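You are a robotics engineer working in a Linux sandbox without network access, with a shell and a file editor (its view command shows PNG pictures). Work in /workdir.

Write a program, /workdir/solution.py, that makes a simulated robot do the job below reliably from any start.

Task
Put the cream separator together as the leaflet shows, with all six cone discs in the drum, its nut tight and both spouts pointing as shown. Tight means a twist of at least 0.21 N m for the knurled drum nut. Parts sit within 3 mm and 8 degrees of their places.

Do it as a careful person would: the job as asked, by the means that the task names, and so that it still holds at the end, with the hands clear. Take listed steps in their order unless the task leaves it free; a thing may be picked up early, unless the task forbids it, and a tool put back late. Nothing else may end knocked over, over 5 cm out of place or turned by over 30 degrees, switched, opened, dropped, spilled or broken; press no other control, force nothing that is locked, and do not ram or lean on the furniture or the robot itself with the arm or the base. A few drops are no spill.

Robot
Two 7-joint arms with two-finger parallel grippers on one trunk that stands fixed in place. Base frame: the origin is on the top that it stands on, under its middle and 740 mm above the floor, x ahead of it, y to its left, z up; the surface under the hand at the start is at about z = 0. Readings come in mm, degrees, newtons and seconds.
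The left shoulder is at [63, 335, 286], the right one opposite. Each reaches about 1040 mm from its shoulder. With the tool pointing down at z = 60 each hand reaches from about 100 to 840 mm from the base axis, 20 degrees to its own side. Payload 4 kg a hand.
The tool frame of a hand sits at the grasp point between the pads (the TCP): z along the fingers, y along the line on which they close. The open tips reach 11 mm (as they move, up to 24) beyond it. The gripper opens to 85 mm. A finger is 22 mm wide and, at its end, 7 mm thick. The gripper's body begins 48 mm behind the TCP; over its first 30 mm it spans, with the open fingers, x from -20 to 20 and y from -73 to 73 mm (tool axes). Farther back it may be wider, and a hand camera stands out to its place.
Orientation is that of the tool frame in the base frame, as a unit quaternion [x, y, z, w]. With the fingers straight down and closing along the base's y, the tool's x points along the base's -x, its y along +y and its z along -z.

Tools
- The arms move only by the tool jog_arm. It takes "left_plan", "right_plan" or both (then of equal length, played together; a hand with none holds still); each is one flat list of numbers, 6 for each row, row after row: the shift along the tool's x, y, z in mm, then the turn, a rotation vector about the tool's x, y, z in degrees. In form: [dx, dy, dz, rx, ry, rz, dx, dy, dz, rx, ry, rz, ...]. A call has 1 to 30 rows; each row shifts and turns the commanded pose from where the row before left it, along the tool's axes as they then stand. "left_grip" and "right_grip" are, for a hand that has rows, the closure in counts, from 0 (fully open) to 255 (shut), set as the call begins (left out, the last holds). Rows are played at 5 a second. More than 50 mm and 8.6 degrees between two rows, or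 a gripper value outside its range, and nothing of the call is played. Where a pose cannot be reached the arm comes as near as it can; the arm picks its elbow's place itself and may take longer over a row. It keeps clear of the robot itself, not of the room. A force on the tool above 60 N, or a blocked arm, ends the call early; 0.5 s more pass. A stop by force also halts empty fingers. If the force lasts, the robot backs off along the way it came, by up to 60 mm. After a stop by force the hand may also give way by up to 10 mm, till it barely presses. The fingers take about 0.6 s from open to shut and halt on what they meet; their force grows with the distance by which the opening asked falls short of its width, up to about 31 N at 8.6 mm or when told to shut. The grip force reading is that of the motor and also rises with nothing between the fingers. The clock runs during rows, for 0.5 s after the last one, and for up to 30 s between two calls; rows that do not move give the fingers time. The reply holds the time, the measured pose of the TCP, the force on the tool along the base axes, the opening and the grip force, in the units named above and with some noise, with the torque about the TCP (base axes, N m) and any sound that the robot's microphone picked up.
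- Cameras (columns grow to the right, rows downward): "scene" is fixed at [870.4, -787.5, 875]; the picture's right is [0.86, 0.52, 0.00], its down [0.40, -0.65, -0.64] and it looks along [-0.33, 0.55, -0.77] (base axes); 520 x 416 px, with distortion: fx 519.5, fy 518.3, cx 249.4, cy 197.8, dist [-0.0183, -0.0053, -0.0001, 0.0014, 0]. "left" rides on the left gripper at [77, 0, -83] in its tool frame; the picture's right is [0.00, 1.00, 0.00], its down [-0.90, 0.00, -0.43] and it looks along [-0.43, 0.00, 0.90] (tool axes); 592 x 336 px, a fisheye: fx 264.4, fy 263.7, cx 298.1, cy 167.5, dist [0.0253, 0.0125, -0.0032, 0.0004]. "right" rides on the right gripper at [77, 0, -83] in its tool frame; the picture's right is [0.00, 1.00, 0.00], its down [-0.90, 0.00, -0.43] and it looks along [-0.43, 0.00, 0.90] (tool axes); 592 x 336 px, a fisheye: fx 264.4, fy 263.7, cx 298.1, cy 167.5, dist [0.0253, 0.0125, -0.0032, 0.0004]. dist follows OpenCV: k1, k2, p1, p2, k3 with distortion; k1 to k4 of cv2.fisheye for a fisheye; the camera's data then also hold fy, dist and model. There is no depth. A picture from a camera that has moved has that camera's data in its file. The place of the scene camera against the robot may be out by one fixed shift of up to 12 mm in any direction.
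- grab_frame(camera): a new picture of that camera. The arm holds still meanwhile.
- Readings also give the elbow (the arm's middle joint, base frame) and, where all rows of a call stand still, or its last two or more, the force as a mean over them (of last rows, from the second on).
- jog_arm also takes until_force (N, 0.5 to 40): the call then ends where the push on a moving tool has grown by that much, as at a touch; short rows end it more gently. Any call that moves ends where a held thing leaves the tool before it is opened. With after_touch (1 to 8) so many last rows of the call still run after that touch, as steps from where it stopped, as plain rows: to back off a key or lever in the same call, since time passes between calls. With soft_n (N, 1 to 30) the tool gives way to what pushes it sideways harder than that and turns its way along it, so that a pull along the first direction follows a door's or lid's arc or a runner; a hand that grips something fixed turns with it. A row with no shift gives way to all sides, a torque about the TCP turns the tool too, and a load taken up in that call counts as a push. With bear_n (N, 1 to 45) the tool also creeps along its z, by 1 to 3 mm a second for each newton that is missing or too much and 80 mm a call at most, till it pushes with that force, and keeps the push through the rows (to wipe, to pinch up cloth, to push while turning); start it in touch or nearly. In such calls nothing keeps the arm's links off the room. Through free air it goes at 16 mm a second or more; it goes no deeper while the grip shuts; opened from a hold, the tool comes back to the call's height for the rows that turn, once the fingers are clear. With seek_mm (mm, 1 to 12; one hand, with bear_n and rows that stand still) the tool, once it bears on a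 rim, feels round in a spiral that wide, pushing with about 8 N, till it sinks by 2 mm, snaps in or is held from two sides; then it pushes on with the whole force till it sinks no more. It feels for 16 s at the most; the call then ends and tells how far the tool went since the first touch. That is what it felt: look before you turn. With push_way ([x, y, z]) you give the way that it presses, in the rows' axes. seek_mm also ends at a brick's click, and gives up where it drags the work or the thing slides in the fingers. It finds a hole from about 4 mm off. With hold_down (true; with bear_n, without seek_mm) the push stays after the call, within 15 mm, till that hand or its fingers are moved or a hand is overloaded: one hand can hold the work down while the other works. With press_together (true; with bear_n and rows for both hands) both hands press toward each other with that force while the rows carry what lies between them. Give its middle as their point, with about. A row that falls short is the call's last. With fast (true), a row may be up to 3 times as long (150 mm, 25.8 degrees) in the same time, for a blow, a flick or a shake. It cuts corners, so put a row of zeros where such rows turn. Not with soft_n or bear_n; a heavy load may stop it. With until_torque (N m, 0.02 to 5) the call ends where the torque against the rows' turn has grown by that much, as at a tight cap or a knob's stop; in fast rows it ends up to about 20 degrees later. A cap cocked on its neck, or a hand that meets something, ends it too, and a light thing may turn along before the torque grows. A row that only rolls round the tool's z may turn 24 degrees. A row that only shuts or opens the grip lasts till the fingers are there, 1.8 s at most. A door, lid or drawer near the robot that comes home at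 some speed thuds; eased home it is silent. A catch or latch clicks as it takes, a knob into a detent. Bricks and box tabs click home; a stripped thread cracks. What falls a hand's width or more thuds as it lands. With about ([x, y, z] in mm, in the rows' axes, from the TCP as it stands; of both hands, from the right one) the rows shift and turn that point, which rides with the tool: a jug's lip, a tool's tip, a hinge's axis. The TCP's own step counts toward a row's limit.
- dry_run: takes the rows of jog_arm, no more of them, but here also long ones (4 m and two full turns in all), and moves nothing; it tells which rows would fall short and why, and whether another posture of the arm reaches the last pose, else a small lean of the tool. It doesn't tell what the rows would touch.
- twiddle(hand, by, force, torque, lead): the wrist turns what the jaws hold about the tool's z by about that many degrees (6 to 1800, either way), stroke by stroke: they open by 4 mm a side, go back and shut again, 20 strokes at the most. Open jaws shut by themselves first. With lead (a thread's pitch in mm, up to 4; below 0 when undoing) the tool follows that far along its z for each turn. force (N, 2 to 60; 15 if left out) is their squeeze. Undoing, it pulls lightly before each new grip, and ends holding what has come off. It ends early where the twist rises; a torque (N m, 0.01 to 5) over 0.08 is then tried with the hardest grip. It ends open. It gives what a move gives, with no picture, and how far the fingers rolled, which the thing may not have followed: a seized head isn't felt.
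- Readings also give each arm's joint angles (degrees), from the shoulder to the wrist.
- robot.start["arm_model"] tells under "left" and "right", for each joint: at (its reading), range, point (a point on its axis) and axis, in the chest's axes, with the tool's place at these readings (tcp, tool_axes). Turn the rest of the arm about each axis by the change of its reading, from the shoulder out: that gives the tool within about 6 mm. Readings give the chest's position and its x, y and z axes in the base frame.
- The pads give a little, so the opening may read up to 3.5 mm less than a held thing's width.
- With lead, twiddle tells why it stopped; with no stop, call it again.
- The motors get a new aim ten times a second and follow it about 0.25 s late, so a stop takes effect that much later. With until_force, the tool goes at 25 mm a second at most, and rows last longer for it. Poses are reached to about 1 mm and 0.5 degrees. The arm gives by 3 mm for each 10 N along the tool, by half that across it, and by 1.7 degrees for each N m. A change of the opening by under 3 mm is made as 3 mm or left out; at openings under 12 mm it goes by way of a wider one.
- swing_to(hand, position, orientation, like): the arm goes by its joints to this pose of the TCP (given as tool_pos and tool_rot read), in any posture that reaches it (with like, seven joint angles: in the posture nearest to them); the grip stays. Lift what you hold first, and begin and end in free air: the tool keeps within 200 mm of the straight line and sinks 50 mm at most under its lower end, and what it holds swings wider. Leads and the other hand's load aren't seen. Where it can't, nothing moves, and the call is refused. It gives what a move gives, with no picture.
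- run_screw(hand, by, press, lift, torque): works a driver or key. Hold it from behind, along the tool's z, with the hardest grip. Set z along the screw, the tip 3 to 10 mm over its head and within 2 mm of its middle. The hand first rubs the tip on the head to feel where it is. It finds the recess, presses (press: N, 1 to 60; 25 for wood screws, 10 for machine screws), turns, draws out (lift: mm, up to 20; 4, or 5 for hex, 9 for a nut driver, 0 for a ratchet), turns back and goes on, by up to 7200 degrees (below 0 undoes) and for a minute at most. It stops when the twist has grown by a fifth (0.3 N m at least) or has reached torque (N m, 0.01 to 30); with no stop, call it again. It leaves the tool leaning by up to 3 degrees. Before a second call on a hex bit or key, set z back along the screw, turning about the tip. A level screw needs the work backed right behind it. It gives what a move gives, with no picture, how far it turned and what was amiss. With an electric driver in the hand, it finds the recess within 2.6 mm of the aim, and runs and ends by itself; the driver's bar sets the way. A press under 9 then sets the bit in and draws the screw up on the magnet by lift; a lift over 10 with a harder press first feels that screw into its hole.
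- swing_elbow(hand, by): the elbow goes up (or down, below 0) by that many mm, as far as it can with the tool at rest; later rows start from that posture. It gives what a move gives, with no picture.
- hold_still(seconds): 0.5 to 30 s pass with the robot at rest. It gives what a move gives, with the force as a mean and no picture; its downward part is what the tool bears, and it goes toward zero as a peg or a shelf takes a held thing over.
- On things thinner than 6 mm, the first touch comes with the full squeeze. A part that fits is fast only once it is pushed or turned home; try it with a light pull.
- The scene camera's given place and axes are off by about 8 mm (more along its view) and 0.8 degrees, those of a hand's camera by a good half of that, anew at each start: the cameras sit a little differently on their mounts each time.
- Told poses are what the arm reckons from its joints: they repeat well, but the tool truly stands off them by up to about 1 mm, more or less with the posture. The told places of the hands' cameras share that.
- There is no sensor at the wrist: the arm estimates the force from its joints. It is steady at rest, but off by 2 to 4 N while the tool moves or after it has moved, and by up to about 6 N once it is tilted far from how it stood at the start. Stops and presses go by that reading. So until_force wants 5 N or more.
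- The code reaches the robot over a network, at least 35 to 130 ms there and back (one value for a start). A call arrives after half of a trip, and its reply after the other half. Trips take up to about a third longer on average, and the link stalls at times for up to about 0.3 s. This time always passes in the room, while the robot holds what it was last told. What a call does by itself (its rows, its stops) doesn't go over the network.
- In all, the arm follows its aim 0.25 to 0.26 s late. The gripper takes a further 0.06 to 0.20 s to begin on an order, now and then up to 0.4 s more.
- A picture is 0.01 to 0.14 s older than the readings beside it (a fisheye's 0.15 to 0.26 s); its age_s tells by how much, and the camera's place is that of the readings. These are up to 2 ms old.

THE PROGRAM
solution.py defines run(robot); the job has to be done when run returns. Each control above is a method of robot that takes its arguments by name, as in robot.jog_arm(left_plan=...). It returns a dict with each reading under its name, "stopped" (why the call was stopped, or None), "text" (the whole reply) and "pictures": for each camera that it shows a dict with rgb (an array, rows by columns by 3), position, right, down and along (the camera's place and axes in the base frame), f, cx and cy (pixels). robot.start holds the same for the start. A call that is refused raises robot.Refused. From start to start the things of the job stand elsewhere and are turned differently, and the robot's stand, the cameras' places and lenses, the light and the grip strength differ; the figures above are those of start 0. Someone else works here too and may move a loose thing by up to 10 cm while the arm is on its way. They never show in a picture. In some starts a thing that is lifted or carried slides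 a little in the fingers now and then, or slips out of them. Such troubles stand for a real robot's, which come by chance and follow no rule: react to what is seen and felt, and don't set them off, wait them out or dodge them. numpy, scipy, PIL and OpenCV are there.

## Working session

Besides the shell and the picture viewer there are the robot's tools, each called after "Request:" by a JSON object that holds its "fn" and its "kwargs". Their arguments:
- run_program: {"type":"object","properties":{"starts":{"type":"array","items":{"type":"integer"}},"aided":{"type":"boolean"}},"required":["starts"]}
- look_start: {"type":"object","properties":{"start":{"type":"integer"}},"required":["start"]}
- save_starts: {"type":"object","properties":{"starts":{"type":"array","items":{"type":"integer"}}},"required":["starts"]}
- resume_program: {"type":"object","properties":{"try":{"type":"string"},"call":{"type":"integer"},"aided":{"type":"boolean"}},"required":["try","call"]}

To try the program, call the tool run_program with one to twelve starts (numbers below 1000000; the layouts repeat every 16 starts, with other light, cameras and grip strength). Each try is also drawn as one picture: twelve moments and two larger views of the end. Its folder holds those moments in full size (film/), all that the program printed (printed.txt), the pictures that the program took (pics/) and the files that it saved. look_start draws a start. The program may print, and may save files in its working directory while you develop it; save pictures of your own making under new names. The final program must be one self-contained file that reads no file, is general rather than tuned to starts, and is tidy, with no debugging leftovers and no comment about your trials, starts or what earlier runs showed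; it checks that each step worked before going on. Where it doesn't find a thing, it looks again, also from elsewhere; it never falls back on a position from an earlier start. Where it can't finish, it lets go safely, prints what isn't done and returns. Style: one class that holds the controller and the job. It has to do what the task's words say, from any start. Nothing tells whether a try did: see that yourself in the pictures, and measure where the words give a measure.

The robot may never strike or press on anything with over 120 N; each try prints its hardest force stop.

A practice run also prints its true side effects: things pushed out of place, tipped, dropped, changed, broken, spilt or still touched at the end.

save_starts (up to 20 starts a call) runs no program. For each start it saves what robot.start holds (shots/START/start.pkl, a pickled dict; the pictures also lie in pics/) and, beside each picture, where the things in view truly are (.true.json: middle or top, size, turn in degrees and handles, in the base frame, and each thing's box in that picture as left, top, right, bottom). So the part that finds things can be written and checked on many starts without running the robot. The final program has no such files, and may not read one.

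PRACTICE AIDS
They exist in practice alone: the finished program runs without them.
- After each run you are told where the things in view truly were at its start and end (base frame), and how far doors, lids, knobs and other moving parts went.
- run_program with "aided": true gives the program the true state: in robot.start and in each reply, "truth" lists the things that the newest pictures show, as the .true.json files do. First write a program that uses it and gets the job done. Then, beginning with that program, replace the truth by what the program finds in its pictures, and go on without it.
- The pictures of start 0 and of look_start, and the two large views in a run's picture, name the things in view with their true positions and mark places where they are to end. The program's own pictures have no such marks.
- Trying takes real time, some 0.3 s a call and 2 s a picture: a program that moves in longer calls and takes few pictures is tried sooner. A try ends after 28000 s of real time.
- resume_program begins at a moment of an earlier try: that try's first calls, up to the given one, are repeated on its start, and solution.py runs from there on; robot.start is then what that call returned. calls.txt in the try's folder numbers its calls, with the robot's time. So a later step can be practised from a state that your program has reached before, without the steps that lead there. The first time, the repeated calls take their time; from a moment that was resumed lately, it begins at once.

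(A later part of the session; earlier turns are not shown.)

```bash
cd /workdir/dev; cat p1_geom.py p2_shapes.py
```

```text
"""Assembles the cream separator from its loose parts, in the leaflet's order.

Every part is described as a few solids. The hand cameras find a part by matching the outline
of those solids to the edges in their pictures: on the table, in the hand and in its place.
Lengths are in mm, angles in degrees, poses are 4 x 4 matrices in the base frame.
"""
from types import SimpleNamespace

import cv2
import numpy as np
from scipy.spatial.transform import Rotation

X, Y, Z = np.eye(3)


# ---------------------------------------------------------------------------------- geometry

def unit(v):
    return v / (np.linalg.norm(v, axis=-1, keepdims=True) + 1e-12)


def wrap(angle):
    return (angle + 180) % 360 - 180


def heading(angle):
    return np.array([np.cos(np.radians(angle)), np.sin(np.radians(angle)), 0.0])


def bearing(v):
    return np.degrees(np.arctan2(v[1], v[0]))


def angle_between(a, b):
    return np.degrees(np.arctan2(np.linalg.norm(np.cross(a, b)), np.dot(a, b)))


def shift(*offset):
    pose = np.eye(4)
    pose[:3, 3] = np.ravel(offset)
    return pose


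def turn(vector, about=(0, 0, 0)):
    """The turn by a rotation vector about a point."""
    pose = np.eye(4)
    pose[:3, :3] = Rotation.from_rotvec(np.array(vector, float), degrees=True).as_matrix()
    pose[:3, 3] = about - pose[:3, :3] @ about
    return pose


def rotation_vector(pose):
    return Rotation.from_matrix(pose[:3, :3]).as_rotvec(degrees=True)


def swing(a, b):
    """The rotation vector of the shortest turn that takes direction a to direction b."""
    normal = np.cross(a, b)
    if np.linalg.norm(normal) < 1e-9:
        normal = np.cross(a, X if abs(a[0]) < 0.9 else Y)
    return unit(normal) * angle_between(a, b)


def inverse(pose):
    return np.linalg.inv(pose)


def apply(pose, points):
    return np.asarray(points, float) @ pose[:3, :3].T + pose[:3, 3]


def tilt_of(pose):
    return angle_between(pose[:3, 2], Z)


def pointing_down(yaw):
    """The tool's attitude with the fingers down and the camera on the side of that bearing."""
    return turn(Z * yaw) @ turn(X * 180)


# ---------------------------------------------------------------------------------- solids

def solid(paint, profile, core=(0, 0), at=(0, 0, 0), axis=Z):
    """A closed profile of (radius, height) points, swept round an axis or round a rectangle."""
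    profile, core = np.array(profile, float), np.array(core, float)
    pose = shift(at) @ turn(swing(Z, unit(np.array(axis, float))))
    radius = profile[:, 0].max()
    per_quarter = int(np.clip(radius / 2, 2, 16))
    spine, outward = [], []
    for quarter in range(4):
        corner, after = (core * np.sign(heading(90 * q + 45)[:2]) for q in (quarter, quarter + 1))
        straight = int(np.ceil(np.linalg.norm(after - corner) / 4))
        for k in range(per_quarter):
            spine.append(corner)
            outward.append(heading(90 * (quarter + k / per_quarter)))
        for k in range(straight + bool(straight)):
            spine.append(corner + (after - corner) * k / straight)
            outward.append(heading(90 * (quarter + 1)))
    spine, outward = np.pad(spine, ((0, 0), (0, 1))), np.array(outward)

    def sweep(radius_height):
        r, z = np.array(radius_height).T[:, :, None, None]
        return r * outward + z * Z

    sides = np.roll(profile, -1, axis=0) - profile
    normals = unit(sides)[:, ::-1] * (1, -1)
    before = np.roll(normals, 1, axis=0)
    sharp = ((normals * before).sum(1) < 0.9) & (profile[:, 0] > 0)
    skin = [(start + side * (k + 0.5) / n, normal)
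            for start, side, normal in zip(profile, sides, normals)
            for n in [int(np.ceil(np.linalg.norm(side) / 3.5))] for k in range(n)
            if start[0] + abs(side[0]) > 0]
    skin_points, skin_normals = np.array(skin).transpose(1, 0, 2)

    low = profile[:, 1].min() - 1
    section = np.zeros((int(4 * (np.ptp(profile[:, 1]) + 2)) + 1, int(4 * radius) + 6), np.uint8)
    cv2.fillPoly(section, [np.round((profile - (0, low)) * 4).astype(np.int32)], 1)
    section = cv2.erode(section, np.ones((5, 5), np.uint8), borderType=cv2.BORDER_REPLICATE)
    return SimpleNamespace(
        paint=paint, pose=pose, profile=profile, core=core, low=low, section=section.astype(bool),
        middle=apply(pose, Z * (low + 1 + np.ptp(profile[:, 1]) / 2)),
        size=np.hypot(radius + np.hypot(*core), np.ptp(profile[:, 1]) / 2),
        creases=spine + sweep(profile[sharp]), along=np.cross(Z, outward),
        faces=(sweep(before[sharp]), sweep(normals[sharp])),
        skin=spine + sweep(skin_points), normals=sweep(skin_normals),
        uphill=sweep(skin_normals[:, ::-1] * (-1, 1)))


def rod(paint, radius, low, high, **where):
    return solid(paint, [(0, low), (radius, low), (radius, high), (0, high)], **where)


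def block(paint, half_x, half_y, low, high, rounding=0.8, **where):
    return rod(paint, rounding, low, high, core=(half_x - rounding, half_y - rounding), **where)


def inside(piece, points):
    """Which points, in the solid's own frame, lie within it."""
    across = np.maximum(np.abs(points[..., :2]) - piece.core, 0)
    rows = np.clip((points[..., 2] - piece.low) * 4 + 0.5, 0, len(piece.section) - 1)
    columns = np.minimum(np.hypot(across[..., 0], across[..., 1]) * 4 + 0.5,
                         piece.section.shape[1] - 1)
    return piece.section[rows.astype(int), columns.astype(int)]


def hidden(points, eye, bodies):
    """Which points lie behind one of the bodies, each a shape and its pose, seen from the eye."""
    covered = np.zeros(len(points), bool)
    rays = unit(eye - points)
    for shape, pose in bodies:
        for piece in shape:
            offset = apply(pose, piece.middle) - points
            abreast = (offset * rays).sum(1)
            half_chord = np.sqrt(np.maximum(piece.size ** 2 - (offset ** 2).sum(1) + abreast ** 2, 0))
            near = np.flatnonzero((half_chord > 0) & (abreast + half_chord > 1) & ~covered)
            if len(near):
                steps = np.linspace(np.maximum(abreast - half_chord, 1)[near],
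                                    (abreast + half_chord)[near], int(piece.size) + 8).T
                march = points[near, None] + steps[..., None] * rays[near, None]
                covered[near] = inside(piece, apply(inverse(pose @ piece.pose), march)).any(1)
    return covered


def outline(shape, pose, eye, others=()):
    """Points and directions of the creases and silhouettes that the eye sees of a shape."""
    points, directions = [], []
    for piece in shape:
        frame = pose @ piece.pose
        local = apply(inverse(frame), eye)
        sight = local - piece.creases
        facing = ((sight * piece.faces[0]).sum(2) > 0) | ((sight * piece.faces[1]).sum(2) > 0)
        found = [piece.creases[facing]]
        along = [np.broadcast_to(piece.along, piece.creases.shape)[facing]]
        side = ((local - piece.skin) * piece.normals).sum(2)
        ring, k = np.nonzero(side * np.roll(side, -1, axis=1) < 0)
        after = (k + 1) % side.shape[1]
        share = (side[ring, k] / (side[ring, k] - side[ring, after]))[:, None]
        found.append(piece.skin[ring, k] * (1 - share) + piece.skin[ring, after] * share)
        along.append(piece.uphill[ring, k])
        points.append(apply(frame, np.vstack(found)))
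        directions.append(np.vstack(along) @ frame[:3, :3].T)
    points, directions = np.vstack(points), np.vstack(directions)
    seen = ~hidden(points, eye, [(shape, pose), *others])
    return points[seen], directions[seen]


def surface(piece, pose, count):
    """About so many points on a solid's surface, with their normals."""
    frame = pose @ piece.pose
    points, normals = piece.skin.reshape(-1, 3), piece.normals.reshape(-1, 3)
    chosen = np.random.default_rng(0).permutation(len(points))[:count]
    return apply(frame, points[chosen]), normals[chosen] @ frame[:3, :3].T


# ---------------------------------------------------------------------------------- the parts

def cup(paint, height, floor=()):
    """The wall that both spouts and the float chamber share: a skirt below and a lip on top."""
    return solid(paint, [(40.3, 0), (43.7, 0), (43.7, height - 6), (39.7, height - 6),
                         (39.7, height - 1), (39.2, height - 0.4), (36.2, height - 0.4),
                         (36.2, height - 10), (40.3, height - 10), *floor])


def pipe(paint, height):
    return rod(paint, 7.9, 0, 59.5, at=(42, 0, height), axis=(1, 0, -0.18))


SHAPES = {
    'stand': [block('red', 59.5, 74.8, 2.5, 10, rounding=24),
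              solid('red', [(0, 10), (44.7, 10), (35.5, 22), (33.5, 28), (32.5, 38), (32.5, 93.6),
                            (46, 93.6), (46, 99.6), (39.6, 99.6), (39.6, 104.4), (37.5, 106.5),
                            (0, 106.5)]),
              rod('metal', 9.1, 106.5, 111.7), block('metal', 3.8, 3.8, 111.7, 123.3),
              rod('red', 16, 28, 50, at=(0, 0, 74.4), axis=X),
              block('metal', 4.3, 4.3, 50, 81.8, at=(0, 0, 74.4), axis=X)],
    'crank': [solid('red', [(0.3, 0), (6.3, 0), (6.3, 24.6), (0.3, 24.6)], core=(4.4, 4.4)),
              block('red', 25.6, 7, 18.6, 24.4, at=(36.6, 0, 0)),
              solid('black', [(0, 24.4), (6.5, 24.4), (10.8, 31), (10.8, 63.8), (6.6, 69.2),
                              (0, 69.2)], at=(54.5, 0, 0))],
    'drum bottom': [solid('metal', [(0, 0), (15, 0), (15, 8), (29, 8), (29, 16), (23.6, 16),
                                    (23, 18), (11, 18), (11, 31.5), (8, 31.5), (8, 79.7), (6, 83),
                                    (0, 83)])],
    'sealing ring': [solid('black', [(24, 0), (29, 0), (29, 4), (24, 4)])],
    'cone disc': [solid('metal', [(22, 0), (24, 0), (24, 1.8), (12.6, 16), (8.6, 16), (8.6, 13.5),
                                  (11, 13.5)])],
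    'drum hood': [solid('metal', [(26, 0), (29.1, 0), (29.1, 28.8), (15.6, 45.3), (15.6, 49.2),
                                  (8.6, 49.2), (8.6, 45), (12, 45), (26, 27)])],
    'drum nut': [solid('brass', [(8.3, 0), (14.1, 0), (14.1, 12), (8.3, 12)])],
    'skim milk spout': [cup('blue', 68), pipe('blue', 43.6)],
    'cream spout': [cup('yellow', 42, [(40.3, 14), (17.9, 27), (17.9, 25), (40.3, 12)]),
                    pipe('yellow', 20)],
    'float chamber': [cup('white', 42, [(40.3, 11.7), (26.9, 11.7), (26.9, 16.7), (23, 16.7),
                                        (23, 11.7), (0, 11.7), (0, 9), (40.3, 9)])],
    'float': [solid('red', [(0, 0), (19, 0), (22, 2.6), (22, 10.8), (5.7, 12.4), (5.7, 27),
                            (4.5, 28), (0, 28)])],
    'milk tank': [solid('metal', [(40.3, 0), (43.6, 0), (43.6, 8.6), (66.5, 43.5), (70.3, 53),
                                  (74, 85), (70.6, 85), (67.2, 54), (63.5, 44.5), (42.1, 11.7),
                                  (0, 11.7), (0, 9), (40.3, 9)]),
                  solid('metal', [(5.8, 11.7), (10, 11.7), (10, 29), (5.8, 29)])],
    'tap': [solid('black', [(0, 74.7), (7, 74.7), (10.8, 77.7), (10.8, 90.8), (8.8, 92.8),
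                            (0, 92.8)]),
            rod('metal', 4.7, 0, 74.7)],
}


def tip_reach(opening):
    """How far the fingertips stand beyond the tool's centre point at this opening."""
    return np.sqrt(57.15 ** 2 - (opening / 2 - 5) ** 2) - 32.5


PAD = block('black', 11, 3.35, -36.4, 0, rounding=0.3)
KNUCKLE = block('black', 20, 18, -70, -27)


def fingers(tool, opening, piece=PAD):
    """Both pads, or both knuckles, as bodies."""
    aside = opening / 2 + piece.core[1] + piece.profile[1, 0] + (0.3 if piece is PAD else 2)
    return [([piece], tool @ shift(0, side * aside, tip_reach(opening))) for side in (-1, 1)]
```

```bash
cd /workdir/dev; cat p3_vision.py p4_arm.py
```

```text
# ---------------------------------------------------------------------------------- pictures

def project(view, points):
    local = apply(inverse(view.pose), points)
    k = view.distortion
    if view.fisheye:
        radius = np.hypot(local[..., 0], local[..., 1]) + 1e-9
        angle = np.arctan2(radius, local[..., 2])
        scale = angle * np.polyval([*k[::-1], 1], np.minimum(angle, 1.5) ** 2) / radius
    else:
        scale = 1 / np.maximum(local[..., 2], 1)
        squared = np.minimum((local[..., :2] ** 2).sum(-1) * scale ** 2, 1)
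        scale = scale * np.polyval([k[4], k[1], k[0], 1], squared)
    return local[..., :2] * scale[..., None] * view.focal + view.centre


def in_picture(view, pixels, margin=3):
    rows, columns = view.image.shape[:2]
    within = ((pixels >= margin) & (pixels < (columns - margin, rows - margin))).all(-1)
    return within & (np.linalg.norm(pixels - view.centre, axis=-1) < 290 - margin)


def sample(image, pixels):
    """The image's values at an array of pixels with two leading dimensions."""
    return cv2.remap(image, pixels.astype(np.float32), None, cv2.INTER_LINEAR,
                     borderMode=cv2.BORDER_REPLICATE)


def edge_strength(view, pixels, normals):
    """How clear an edge runs across the normals at these pixels: its contrast and 0 to 1."""
    gx, gy = (sample(gradient, pixels) for gradient in view.gradients)
    nx, ny = normals[:, None, :1], normals[:, None, 1:]
    across = np.linalg.norm(gx * nx + gy * ny, axis=2)
    excess = np.maximum(across - np.linalg.norm(gx * ny - gy * nx, axis=2), 0) ** 2
    return across, excess / (excess + 6 ** 2)


def traced(view, shape, pose, others=()):
    """The visible outline: its points, their pixels, and the outline's normals in the picture."""
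    points, directions = outline(shape, pose, view.pose[:3, 3], [*others, *view.hand_bodies])
    pixels = project(view, points)
    tangents = project(view, points + directions * 0.5) - pixels
    keep = in_picture(view, pixels)
    return points[keep], pixels[keep], unit(tangents[keep])[:, ::-1] * (1, -1)


def edges_near(view, shape, pose, reach, others=()):
    """For each outline point, the edges within reach pixels to either side of it."""
    points, pixels, normals = traced(view, shape, pose, others)
    if not len(points):
        return None
    steps = np.arange(-reach - 0.5, reach + 0.6, 0.5)
    contrast, strength = edge_strength(view, pixels[:, None] + steps[:, None] * normals[:, None],
                                       normals)
    left, middle, right = contrast[:, :-2], contrast[:, 1:-1], contrast[:, 2:]
    peak = (middle > left) & (middle >= right)
    offsets = steps[1:-1] + peak * 0.25 * (right - left) / np.maximum(2 * middle - left - right, 1e-6)
    moved = project(view, points[:, None] + 0.1 * np.eye(3)) - pixels[:, None]
    return SimpleNamespace(points=points, offsets=offsets, strength=strength[:, 1:-1] * peak,
                           slope=10 * (moved * normals[:, None]).sum(2))


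def motion_rows(edges, frame):
    """How each point's offset follows a small shift along a frame's axes and a turn about them."""
    turning = np.radians(np.cross(edges.points - frame[:3, 3], edges.slope))
    return np.hstack([edges.slope @ frame[:3, :3], turning @ frame[:3, :3]])


def motion(step):
    return shift(step[:3]) @ turn(step[3:6])


def align(rows, edges, reach, spread, wanted):
    """The step that lays the outline on its edges, drawn toward wanted within spread."""
    offsets = np.vstack([e.offsets for e in edges])
    strength = np.vstack([e.strength for e in edges])
    prior = np.diag(1 / np.square(spread))
    step = np.zeros(rows.shape[1])
    for width in np.geomspace(max(reach / 2, 0.7), 0.7, 8):
        miss = offsets - (rows @ step)[:, None]
        weights = strength * np.exp(-0.5 * (miss / width) ** 2)
        total = weights.sum(1)
        aim = (weights * offsets).sum(1) / (total + 1e-9)
        weighted = rows.T * total / (total + 0.3) / (2 + width) ** 2
        step = np.linalg.solve(weighted @ rows + prior, weighted @ aim + prior @ wanted)
    support = (strength * np.exp(-0.5 * (offsets - (rows @ step)[:, None]) ** 2 / 0.8 ** 2)).max(1)
    return step, support


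def refine(views, shape, pose, spread, others=(), reaches=(5, 3, 2), frame=None):
    """The pose that fits the views best, and the share of its outline that lies on edges.

    spread tells how far it is likely to be off: along the frame's x, y, z and about them.
    """
    frame = shift(apply(pose, shape[0].middle)) if frame is None else frame
    within, moved, score = inverse(frame) @ pose, np.zeros(6), 0.0
    for reach in reaches:
        edges = [e for e in (edges_near(v, shape, pose, reach, others) for v in views) if e]
        if sum(len(e.points) for e in edges) < 15:
            return pose, 0.0
        rows = np.vstack([motion_rows(e, frame @ shift(moved[:3])) for e in edges])
        step, support = align(rows, edges, reach, spread, -moved)
        moved += step
        pose, score = frame @ motion(moved) @ within, support.mean()
    return pose, score


def grid(*ranges):
    """All offsets within these (extent, step) ranges along x, y and z."""
    axes = [np.arange(-(extent // step), extent // step + 1) * step for extent, step in ranges]
    return np.stack(np.meshgrid(*axes), -1).reshape(-1, 3).astype(float)


def slide(views, shape, pose, offsets, others=()):
    """How well the outline lies on edges when it is shifted by each of the offsets."""
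    total, count = np.zeros(len(offsets)), 0
    for view in views:
        points, _, normals = traced(view, shape, pose, others)
        every = max(1, len(points) // 120)
        points, normals = points[::every], normals[::every]
        if len(points):
            pixels = project(view, points[:, None] + offsets)
            total += (edge_strength(view, pixels, normals)[1] * in_picture(view, pixels)).sum(0)
            count += len(points)
    return total / max(count, 30)


CAMERA_PITCH = 25.5
MOUNT = shift(77, 0, -83) @ turn(-Y * CAMERA_PITCH) @ turn(Z * 90)


def make_view(picture, camera_pose, tool=None, opening=85):
    image = cv2.GaussianBlur(picture['rgb'].astype(np.float32), (0, 0), 0.7)
    return SimpleNamespace(
        image=image, pose=camera_pose, tool=tool, opening=opening,
        gradients=[cv2.Sobel(image, -1, dx, 1 - dx, scale=1 / 8) for dx in (1, 0)],
        focal=np.array([picture['f'], picture['fy']]), centre=np.array([picture['cx'], picture['cy']]),
        distortion=np.array(picture['dist']), fisheye=picture['model'] == 'fisheye',
        hand_bodies=[] if tool is None else fingers(tool, opening) + fingers(tool, opening, KNUCKLE))


def told_pose(picture):
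    pose = shift(picture['position'])
    axes = np.array([picture['right'], picture['down'], picture['along']]).T
    pose[:3, :3] = Rotation.from_matrix(axes).as_matrix()
    return pose



def without_hand(view):
    return SimpleNamespace(**{**vars(view), 'hand_bodies': []})


def mount_from_pads(views):
    """The hand camera's mount, roughly: the finger pads are at known places in the tool."""
    offsets = grid((9, 0.75), (9, 0.75), (20, 2))
    scores = sum(slide([without_hand(view)], *pad, offsets @ view.pose[:3, :3].T)
                 for view in views for pad in fingers(view.tool, view.opening))
    return MOUNT @ shift(-offsets[scores.argmax()])


def calibrate(views, stand, mount):
    """The hand camera's mount and the stand's pose, from views at several wrist angles."""
    spread = (3, 3, 6, 0.35, 0.35, 0.2, 20, 20, 0.3, 0.03, 0.03, 10)
    height = stand[2, 3]
    for reach in (5, 3, 2, 2):
        rows, edges = [], []
        for view in views:
            view.pose = view.tool @ mount
            sights = [(without_hand(view), *pad, 0) for pad in fingers(view.tool, view.opening)]
            for source, shape, pose, loose in [*sights, (view, SHAPES['stand'], stand, 1)]:
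                found = edges_near(source, shape, pose, reach)
                if found:
                    edges.append(found)
                    rows.append(np.hstack([-motion_rows(found, view.pose),
                                           loose * motion_rows(found, stand)]))
        off = inverse(mount) @ MOUNT
        wanted = np.r_[off[:3, 3], rotation_vector(off), 0, 0, height - stand[2, 3], 0, 0, 0]
        step, support = align(np.vstack(rows), edges, reach, spread, wanted)
        mount, stand = mount @ motion(step[:6]), stand @ motion(step[6:])
    return mount, stand, support.mean()

# ---------------------------------------------------------------------------------- the arms

HANDS = ('right', 'left')
SIDE = {'right': -1, 'left': 1}
SHOULDER = {hand: np.array([62, 335 * SIDE[hand], 286.0]) for hand in HANDS}
UPPER_ARM, FOREARM, HAND = 421, 314, 310


def elbow_for(hand, tool):
    """The highest place of the elbow for a tool pose, and the wrist's place."""
    wrist = tool[:3, 3] - HAND * tool[:3, 2]
    span = wrist - SHOULDER[hand]
    length = np.linalg.norm(span)
    along = min((length ** 2 + UPPER_ARM ** 2 - FOREARM ** 2) / (2 * length), UPPER_ARM)
    upward = unit(Z - span * span[2] / length ** 2)
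    return (SHOULDER[hand] + along * span / length + np.sqrt(UPPER_ARM ** 2 - along ** 2) * upward,
            wrist)


def slack(hand, tool):
    """How far the arm stays within its limits at a tool pose, roughly in degrees."""
    elbow, wrist = elbow_for(hand, tool)
    length = np.linalg.norm(wrist - SHOULDER[hand])
    forearm = (wrist - elbow) @ tool[:3, :3]
    bend = angle_between(forearm, Z)
    twist = abs(bearing(forearm)) if tool[2, 2] < -0.75 else 0
    return min((724 - length) / 2, (length - 260) / 2, 113 - bend, bend - 12, 160 - twist)


def outward(hand, place):
    """The bearing of a place from the shoulder: the yaw at which the wrist is least twisted."""
    return bearing(place - SHOULDER[hand])


def straight_way(hand, start, goal, step):
    """Poses from start to goal, one for each row; the wrist turns the way round that it can."""
    def coordinates(tool):
        lean = swing(-Z, tool[:3, 2])
        middle = outward(hand, elbow_for(hand, tool)[1])
        yaw = bearing((turn(-lean) @ tool)[:3, 0])
        return np.r_[tool[:3, 3], lean, middle + wrap(yaw - middle)]

    first = coordinates(start)
    change = coordinates(goal) - first
    turning = np.linalg.norm(change[3:6]) + abs(change[6])
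    count = max(1, int(np.ceil(max(np.linalg.norm(change[:3]) / step, turning / 8.2))))
    return [shift(c[:3]) @ turn(c[3:6]) @ pointing_down(c[6])
            for c in first + np.outer(np.arange(1, count + 1) / count, change)]


def raised(pose, height):
    return shift(Z * height) @ pose


def hand_points(opening):
    """Points all over the fingers, the gripper, its camera and the wrist, in the tool's frame."""
    tip, half = tip_reach(opening), opening / 2
    boxes = [((-11, half, tip - 12), (11, half + 7, tip), 5),
             ((-14, half, tip - 30), (14, half + 15, tip - 12), 9),
             ((-20, half, -48), (20, half + 28, tip - 30), 13),
             ((-20, 0, -78), (20, 50 + 0.27 * opening, -48), 14),
             ((40, 0, -100), (92, 15, -66), 15),
             ((-40, 0, -100), (40, 40, -78), 16), ((-44, 0, -310), (44, 44, -140), 30)]
    points = np.vstack([
        np.stack(np.meshgrid(*(np.linspace(a, b, int((b - a) / step) + 2) for a, b in zip(low, high))),
                 -1).reshape(-1, 3) for low, high, step in boxes])
    return np.vstack([points, points * (1, -1, 1)])


def skin_of(shape):
    return np.vstack([apply(piece.pose, piece.skin.reshape(-1, 3)) for piece in shape])


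CELL, MAP_CORNER, MAP_SIZE = 2, np.array([0, -1000]), (500, 1000)


def cells_of(points):
    return tuple(np.clip((points[:, :2] - MAP_CORNER) / CELL + 0.5, 0,
                         np.subtract(MAP_SIZE, 1)).astype(int).T)


def height_map(bodies, margin):
    """The height of the bodies over the table top, each grown sideways by the margin."""
    heights = np.zeros(MAP_SIZE, np.float32)
    for shape, pose in bodies:
        points = apply(pose, skin_of(shape))
        np.maximum.at(heights, cells_of(points), points[:, 2])
    size = 2 * round(margin / CELL) + 1
    return cv2.dilate(heights, cv2.getStructuringElement(cv2.MORPH_ELLIPSE, (size, size)))


def headroom(heights, tool, points):
    """How far the points, which ride with the tool, stay above everything beneath them."""
    points = apply(tool, points)
    return (points[:, 2] - heights[cells_of(points)]).min()
```

```bash
cd /workdir/dev; cat p5_job.py; cat x_debug.py e6.py build.sh
```

```text
# ---------------------------------------------------------------------------------- the job

def step_of(kind, seat, entry, width, tips, yaw=None, leans=(0, 8, -8, 16, -16), drop=0):
    """One step of the leaflet.

    seat: the part's height on the stand. entry: how far above that it meets what guides it.
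    width, tips: the width that the fingers grip, and the height of their tips on the part.
    yaw: its turn against the stand, if that matters. drop: how far above its seat it is let go.
    """
    return SimpleNamespace(kind=kind, seat=shift(0, 0, seat) @ turn(Z * (yaw or 0)), entry=entry,
                           width=width, tips=tips, round=yaw is None, leans=leans, drop=drop,
                           way=-Z)


CRANK = SimpleNamespace(kind='crank', entry=27, width=5.8, round=False, drop=0, way=-X,
                        seat=shift(55, 0, 74.4) @ turn(Y * 90))
LEAFLET = [
    CRANK,
    step_of('drum bottom', 111.7, 12, 16, 57),
    step_of('sealing ring', 127.7, 67, 58, 0, leans=(0,), drop=2),
    *(step_of('cone disc', 130 + 4 * k, 65 - 4 * k, 48, -3, leans=(0,), drop=max(7 - 4 * k, 2))
      for k in range(6)),
    step_of('drum hood', 131.7, 63, 58.2, 10),
    step_of('drum nut', 181, 14, 28.2, 2, leans=(0,)),
    step_of('skim milk spout', 99.6, 95, 79.4, 62.5, yaw=230, leans=(0, 5, -5, 10, -10)),
    step_of('cream spout', 161.6, 33, 79.4, 36.5, yaw=310, leans=(0, 5, -5, 10, -10)),
    step_of('float chamber', 197.6, 6, 79.4, 36.5, leans=(0, 5, -5, 10, -10)),
    step_of('float', 209.3, 6, 11.4, 15, leans=(0, 10, -10, 20, -20)),
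    step_of('milk tank', 233.6, 6, 5.5, 60, leans=(0,)),
    step_of('tap', 245.3, 18, 21.6, 77, leans=(0, 8, -8, 16, -16, 24, -24)),
]
FLAT = (4, 4, 0.3, 0.03, 0.03, 5)
LOOSE = (4, 4, 4, 8, 8, 8)


def grasps(step):
    """The ways to hold a part: the tool's pose in the part's frame, and how awkward each is."""
    behind = shift(0, 0, -tip_reach(step.width))
    if step.kind == 'crank':
        lying = shift(0, 0, 21.5) @ turn(Z * 180) @ turn(X * 90)
        for lean in (28, 22, 34):
            corner = shift(-23.5, 0, -5) @ pointing_down(0) @ turn(-Y * lean) @ shift(-11, 0, 0)
            yield lying @ corner @ behind, abs(lean - 28)
        return
    for lean in step.leans:
        aside = np.sign(lean) * min(abs(lean) / 3, 4)
        tips = step.tips + (11 - abs(aside)) * np.sin(np.radians(abs(lean)))
        grasp = shift(0, 0, tips) @ pointing_down(0) @ turn(Y * lean) @ shift(aside, 0, 0) @ behind
        holds = [grasp]
        if step.kind == 'milk tank':
            holds = [turn(-X * side * 6.3, (0, side * 69.4, tips)) @ shift(0, side * 69.4, 0) @ grasp
                     for side in (-1, 1)]
        for hold in holds:
            for spin in range(0, 360, 15):
                yield turn(Z * spin) @ hold, abs(lean)


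class Assembler:
    """Drives both arms and puts the separator together."""

    def __init__(self, robot):
        self.robot, self.state = robot, robot.start
        self.mount = dict.fromkeys(HANDS, MOUNT)
        self.stand = {}
        self.things = []
        self.fitted = []
        self.load = None

    # ------------------------------------------------------------------ moving

    def tool(self, hand):
        pose = shift(self.state[f'{hand}_tool_pos'])
        pose[:3, :3] = Rotation.from_quat(self.state[f'{hand}_tool_rot']).as_matrix()
        return pose

    def opening(self, hand):
        return self.state[f'{hand}_opening']

    def play(self, hand, rows, opening=None, **options):
        """Plays the rows; tells whether they ran to their end."""
        if opening is not None:
            options[f'{hand}_grip'] = int(np.clip(round((85.3 - opening) / 0.3345), 0, 255))
        for first in range(0, len(rows), 30):
            options[f'{hand}_plan'] = np.ravel(rows[first:first + 30]).tolist()
            self.state = self.robot.jog_arm(**options)
            if self.state['stopped'] or 'out of reach' in self.state['text']:
                return False
        return True

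    def move(self, hand, *goals, step=45, rest=0, **options):
        poses = [self.tool(hand)]
        for goal in goals:
            poses += straight_way(hand, poses[-1], goal, step)
        rows = [np.r_[change[:3, 3], rotation_vector(change)]
                for change in (inverse(a) @ b for a, b in zip(poses, poses[1:]))]
        return self.play(hand, rows + [np.zeros(6)] * rest, **options)

    def grip(self, hand, opening):
        self.play(hand, [np.zeros(6)], opening)

    def settle(self, hand, goal):
        for _ in range(4):
            change = inverse(self.tool(hand)) @ goal
            if np.linalg.norm(change[:3, 3]) < 0.25 and np.linalg.norm(rotation_vector(change)) < 0.15:
                break
            self.move(hand, goal, step=20, rest=1)

    def bodies(self, but=None, machine=True):
        """All that is known to stand on the table."""
        found = [(SHAPES[t.kind], t.pose) for t in self.things if t is not but]
        if machine and self.stand:
            found += self.machine(next(iter(self.stand)))
        return found

    def machine(self, hand):
        stand = self.stand[hand]
        return [(SHAPES['stand'], stand), *((SHAPES[s.kind], stand @ s.seat) for s in self.fitted)]

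    def travel(self, hand, goal, opening=None):
        """Takes the tool and its load to the goal, over everything on the way."""
        points = hand_points(self.opening(hand))
        if opening is not None:
            points = np.vstack([points, hand_points(opening)])
        if self.load:
            points = np.vstack([points, apply(self.load.held, skin_of(SHAPES[self.load.kind])[::5])])
        start = self.tool(hand)
        heights = height_map(self.bodies(), 16)
        way = [start, *straight_way(hand, start, goal, 44)]
        needed = np.array([pose[2, 3] + 22 - headroom(heights, pose, points) for pose in way])
        needed = np.maximum(needed, np.maximum(np.r_[needed[1:], 0], np.r_[0, needed[:-1]]))
        needed = np.maximum(needed, [pose[2, 3] for pose in way])
        levels = np.minimum(np.maximum.accumulate(needed), np.maximum.accumulate(needed[::-1])[::-1])
        way = [raised(pose, level - pose[2, 3]) for pose, level in zip(way, levels)]
        way = way[int(levels[0] < start[2, 3] + 1):] + [goal] * int(levels[-1] > goal[2, 3] + 0.01)
        if not self.move(hand, *way, step=49, rest=1, opening=opening):
            raise RuntimeError(f'the {hand} arm was stopped on its way')

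    def park(self, hand):
        if SIDE[hand] * self.tool(hand)[1, 3] < 440 or self.tool(hand)[2, 3] < 280:
            self.travel(hand, shift(470, SIDE[hand] * 450, 300) @ pointing_down(0))

    # ------------------------------------------------------------------ seeing

    def look(self, hand):
        picture = self.robot.grab_frame(camera=hand)['pictures'][hand]
        tool = told_pose(picture) @ inverse(MOUNT)
        tool[:3, 3] = self.tool(hand)[:3, 3]
        return make_view(picture, tool @ self.mount[hand], tool, self.opening(hand))

    def measure_stand(self, hand, stand):
        middle = outward(hand, stand[:3, 3])
        place = stand[:3, 3] - 25 * heading(middle) + 195 * Z
        views = []
        for turned in (-120, 0, 120):
            self.travel(hand, shift(place) @ pointing_down(middle + turned))
            views.append(self.look(hand))
        offsets = grid((10, 1), (10, 1), (0, 1))
        stand = shift(offsets[slide(views, SHAPES['stand'], stand, offsets).argmax()]) @ stand
        self.mount[hand], self.stand[hand], score = calibrate(views, stand, self.mount[hand])
        return score

    def locate(self, hand, thing):
        view = self.look(hand)
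        shape, others = SHAPES[thing.kind], self.bodies(thing)
        offsets = grid((8, 1), (8, 1), (0, 1))
        pose = shift(offsets[slide([view], shape, thing.pose, offsets, others).argmax()]) @ thing.pose
        thing.pose, score = refine([view], shape, pose, FLAT, others, (3, 2, 2))
        return score

    # ------------------------------------------------------------------ handling

    def seat_for(self, hand, step, held, yaw=None):
        """The tool's pose that puts a part held like this on its seat."""
        stand = self.stand[hand]
        tool = stand @ step.seat @ inverse(held)
        if step.round:
            tool = turn(Z * (yaw - bearing(tool[:3, 0])), stand[:3, 3]) @ tool
        return tool

    def plan(self, step, thing, hands):
        """The hand, the grasp and the wrist's yaw at the stand that suit a part best."""
        wide = min(step.width + 18, 85.3)
        points = np.vstack([hand_points(wide), hand_points(step.width)])
        maps = [height_map(self.bodies(thing), margin) for margin in (2, 6, 12)]
        top = apply(thing.pose, skin_of(SHAPES[thing.kind]))[:, 2].max()
        best, at_stand = None, {}
        for hand in hands:
            middle = outward(hand, self.stand[hand][:3, 3])
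            for grasp, awkward in grasps(step):
                tool = thing.pose @ grasp
                above = raised(tool, top + 22 - apply(tool, points)[:, 2].min())
                ease = min(slack(hand, tool), slack(hand, above))
                room = sum(headroom(heights, tool, points) > 0.5 for heights in maps)
                if ease < 0 or not room:
                    continue
                key = (hand, (grasp[2] if step.round else grasp).round(3).tobytes())
                if key not in at_stand:
                    options = []
                    for turned in range(-135, 136, 15) if step.round else [0]:
                        seated = self.seat_for(hand, step, inverse(grasp), middle + turned)
                        ready = shift(-self.stand[hand][:3, :3] @ step.way * (step.entry + 16)) @ seated
                        spare = min(slack(hand, seated), slack(hand, ready), 10)
                        options.append((spare - abs(turned) / 60, spare, middle + turned))
                    at_stand[key] = max(options)
                merit, spare, yaw = at_stand[key]
                twist = abs(wrap(bearing(tool[:3, 0]) - outward(hand, tool[:3, 3])))
                merit += min(ease, 10) + 8 * room - awkward * 0.7 - twist / 40
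                if spare >= 0 and (best is None or merit > best.merit):
                    best = SimpleNamespace(merit=merit, hand=hand, grasp=grasp, yaw=yaw, above=above,
                                           wide=wide)
        return best

    def pick(self, step, thing):
        plan = self.plan(step, thing, HANDS)
        hand = plan.hand
        self.park(HANDS[hand == 'right'])
        self.travel(hand, plan.above, plan.wide)
        self.locate(hand, thing)
        plan = self.plan(step, thing, [hand])
        tool = thing.pose @ plan.grasp
        self.move(hand, raised(tool, plan.above[2, 3] - tool[2, 3]), raised(tool, 10), step=20)
        self.settle(hand, raised(tool, 10))
        self.move(hand, tool, step=5, until_force=10)
        self.settle(hand, tool)
        self.grip(hand, 0)
        self.things = [t for t in self.things if t is not thing]
        thing.held = inverse(self.tool(hand)) @ thing.pose
        self.load = thing
        self.move(hand, raised(self.tool(hand), 32), step=12)
        return plan

    def sight_load(self, hand, step):
        """Measures the part in the hand and the stand under it."""
        view, part = self.look(hand), self.load
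        shape, machine = SHAPES[part.kind], self.machine(hand)
        pose, score = refine([view], shape, view.tool @ part.held, (2, 1, 0.7, 1, 3, 1), machine, (4, 2, 2),
                             view.tool @ shift(0, 0, tip_reach(step.width) - 5))
        part.held = inverse(view.tool) @ pose
        whole = [moved_piece(piece, inverse(self.stand[hand]) @ where)
                 for pieces, where in machine for piece in pieces]
        self.stand[hand], seen = refine([view], whole, self.stand[hand], (0.7, 0.7, 0.3, 0.02, 0.02, 0.2),
                                        [(shape, pose)], (3, 2))
        return score, seen

    def line_up(self, hand, step, yaw):
        def ready():
            back = -self.stand[hand][:3, :3] @ step.way * (step.entry + 7)
            return shift(back) @ self.seat_for(hand, step, self.load.held, yaw)

        self.travel(hand, ready())
        for _ in range(3):
            before = ready()
            self.sight_load(hand, step)
            self.settle(hand, ready())
            if np.abs((ready() - before)[:3] @ np.diag([60, 60, 60, 1])).max() < 2:
                break
        return self.seat_for(hand, step, self.load.held, yaw)

    def push(self, hand, goal, way, force=7):
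        """Goes toward the goal till something resists; tells how far it stays short."""
        self.move(hand, goal, step=5, until_force=force)
        return (goal - self.tool(hand))[:3, 3] @ way

    def let_go(self, hand, step, gap=12):
        self.grip(hand, min(step.width + gap, 85.3))
        self.load = None


def moved_piece(piece, pose):
    return SimpleNamespace(**{**vars(piece), 'pose': pose @ piece.pose, 'middle': apply(pose, piece.middle)})

import pickle, time as _time
np.set_printoptions(suppress=True, linewidth=200, precision=2)
def fmt(p): return f'{p[:3,3].round(2)} z{(p[:3,2][:2]*57.3).round(1)} yaw {bearing(p[:3,0]):.1f}'
class Spy:
    """counts calls, logs the unusual lines of replies"""
    def __init__(s, robot, n=0): s.r, s.n, s.start, s.Refused = robot, n, robot.start, robot.Refused; s.truth = {}; s.note(robot.start)
    def note(s, L):
        for t in L.get('truth') or []:
            if t['name'] != 'cone disc': s.truth[t['name']] = t
            else:
                s.truth['discs'] = [d for d in s.truth.get('discs', []) if np.linalg.norm(np.subtract(t['centre'], d['centre'])) > 2] + [t]
    def __getattr__(s, name):
        def call(**kw):
            L = getattr(s.r, name)(**kw); s.n += 1; s.note(L); s.last = L
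            extra = [l for l in L['text'].split('\n') if l and not l.startswith(('left_', 'right_', 'chest', 'time', 'truth', 'hardest', 'stops so')) and 'joints allow' not in l]
            if extra and name != 'grab_frame': print(f'   ![{s.n}]', ' | '.join(extra)[:420])
            return L
        return call
class Dev(Assembler):
    tag = ''; npic = 0
    def look(s, hand):
        L = s.robot.grab_frame(camera=hand); P = L['pictures'][hand]
        tool = told_pose(P) @ inverse(MOUNT); tool[:3, 3] = s.tool(hand)[:3, 3]
        v = make_view(P, tool @ s.mount[hand], tool, s.opening(hand)); s.view = v
        s.pname = f'p{s.robot.n:04d}_{hand[0]}_{s.tag}'.replace(' ', '_')
        pickle.dump(dict(pic=P, hand=hand, truth=L.get('truth'), read={k: x for k, x in s.state.items() if k not in ('pictures', 'truth')}, world=s.world()), open(s.pname + '.pkl', 'wb'))
        return v
    def world(s): return {k: x for k, x in vars(s).items() if k not in ('robot', 'state', 'view')}
    def snap(s, name):
        pickle.dump((s.world(), s.robot.truth), open(f'snap{s.robot.n}.pkl', 'wb')); print(f'== snap {s.robot.n} t={s.state["time"]} {name}')
    def restore(s, f):
        w, s.robot.truth = pickle.load(open(f, 'rb')); vars(s).update(w); s.robot.n = int(f.split('snap')[-1][:-4])
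    def show(s, h, tag=''):
        L = s.state
        print(f'  {tag} pos', L[h + '_tool_pos'], 'F', L[h + '_force'], 'T', L[h + '_wrist_torque'], 'open', L[h + '_opening'], L[h + '_finger_force'], 'q', [int(x) for x in L[h + '_joint angles']], 'elb', round(L[h + '_elbow'][2] - elbow_for(h, s.tool(h))[0][2]))
    def tru(s, name):
        t = s.robot.truth.get({'cone disc': 'discs'}.get(name, name))
        if t is None: return
        if name == 'cone disc': print('  truth', [(d['centre'], d['tilt']) for d in s.robot.last.get('truth') or [] if d['name'] == name and d['centre'][2] > 60])
        else: print('  truth', t['centre'], 'yaw', t['yaw'], 'tilt', t['tilt'], t['foot_top_z'])
    def locate(s, hand, thing):
        a = thing.pose; r = super().locate(hand, thing); print(f'  locate {r:.2f}', fmt(thing.pose), 'moved', (thing.pose - a)[:3, 3].round(1), s.pname); return r
    def sight_load(s, hand, step):
        a, b = s.load.held, s.stand[hand]; r = super().sight_load(hand, step); d = s.load.held @ inverse(a)
        print('  sight', np.round(r, 2), 'held d', (s.load.held - a)[:3, 3].round(2), rotation_vector(d).round(1), 'stand d', (s.stand[hand] - b)[:3, 3].round(2), 'open', s.opening(hand), s.pname); return r
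    def settle(s, hand, goal):
        n = s.robot.n; e0 = (s.tool(hand) - goal)[:3, 3]; super().settle(hand, goal)
        print('  settle', e0.round(1), '->', (s.tool(hand) - goal)[:3, 3].round(2), rotation_vector(s.tool(hand) @ inverse(goal)).round(2), s.robot.n - n)
    def from_truth(s):
        T = s.robot.truth; s.things = []
        def add(kind, pose): s.things.append(SimpleNamespace(kind=kind, pose=pose))
        def at(t, off=(0, 0, 0), yaw=0):
            c = np.array(t['centre'], float) + apply(turn(Z * t['yaw']), off); c[2] = t['foot_top_z'][0]; return shift(c) @ turn(Z * (t['yaw'] + yaw))
        for k in ('drum bottom', 'sealing ring', 'drum hood', 'float', 'float chamber', 'milk tank'): add(k, at(T[k]))
        for d in T['discs']: add('cone disc', at(d))
        add('skim milk spout', at(T['skim milk spout'], (13.5, 19, 0), 230)); add('cream spout', at(T['cream spout'], (-13.5, 19, 0), 310))
        c = T['crank']; add('crank', shift(c['centre']) @ turn(Z * (c['yaw'] - 90)) @ shift(27, -34.5, 0) @ turn(-X * 90) @ turn(Z * 180))
        p = at(T['sealing ring'], (85, 80, 0)); p[2, 3] = 10; add('tap', p)
        return at(T['separator stand'], (-11, 0, 0))
def run(robot):
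    b = Dev(Spy(robot))
    for h, ys in (('left', (120, 400)), ('right', (-520, -230))):
        vs = []
        for y in ys:
            b.tag = 'over'; b.travel(h, shift(590, y, 300) @ pointing_down(0)); vs.append(b.look(h))
        b.mount[h] = mount_from_pads(vs)
        if h == 'left': b.park(h)
    S = b.from_truth(); b.things.append(SimpleNamespace(kind='drum nut', pose=shift(454, -534, 0)))
    b.tag = 'cal'
    print(b.measure_stand('right', S), fmt(b.stand['right'])); b.park('right')
    print(b.measure_stand('left', S), fmt(b.stand['left']))
    b.snap('calibrated')
    step = CRANK; b.tag = step.kind; thing = [t for t in b.things if t.kind == step.kind][0]
    plan = b.pick(step, thing); h = plan.hand; b.show(h, 'picked'); b.look(h)
    b.snap('picked')
    goal = b.line_up(h, step, plan.yaw); b.show(h, 'lined'); b.look(h)
    b.snap('lined')
    way = b.stand[h][:3, :3] @ step.way
    print('short', b.push(h, shift(way * 8) @ goal, way)); b.show(h, 'pushed'); b.look(h); b.tru('crank')
    b.snap('pushed')
#!/bin/bash
cd /workdir/dev; cat p1_geom.py p2_shapes.py p3_vision.py p4_arm.py p5_job.py "$@" > ../solution.py; python3 -c "import ast;ast.parse(open('../solution.py').read())"
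```

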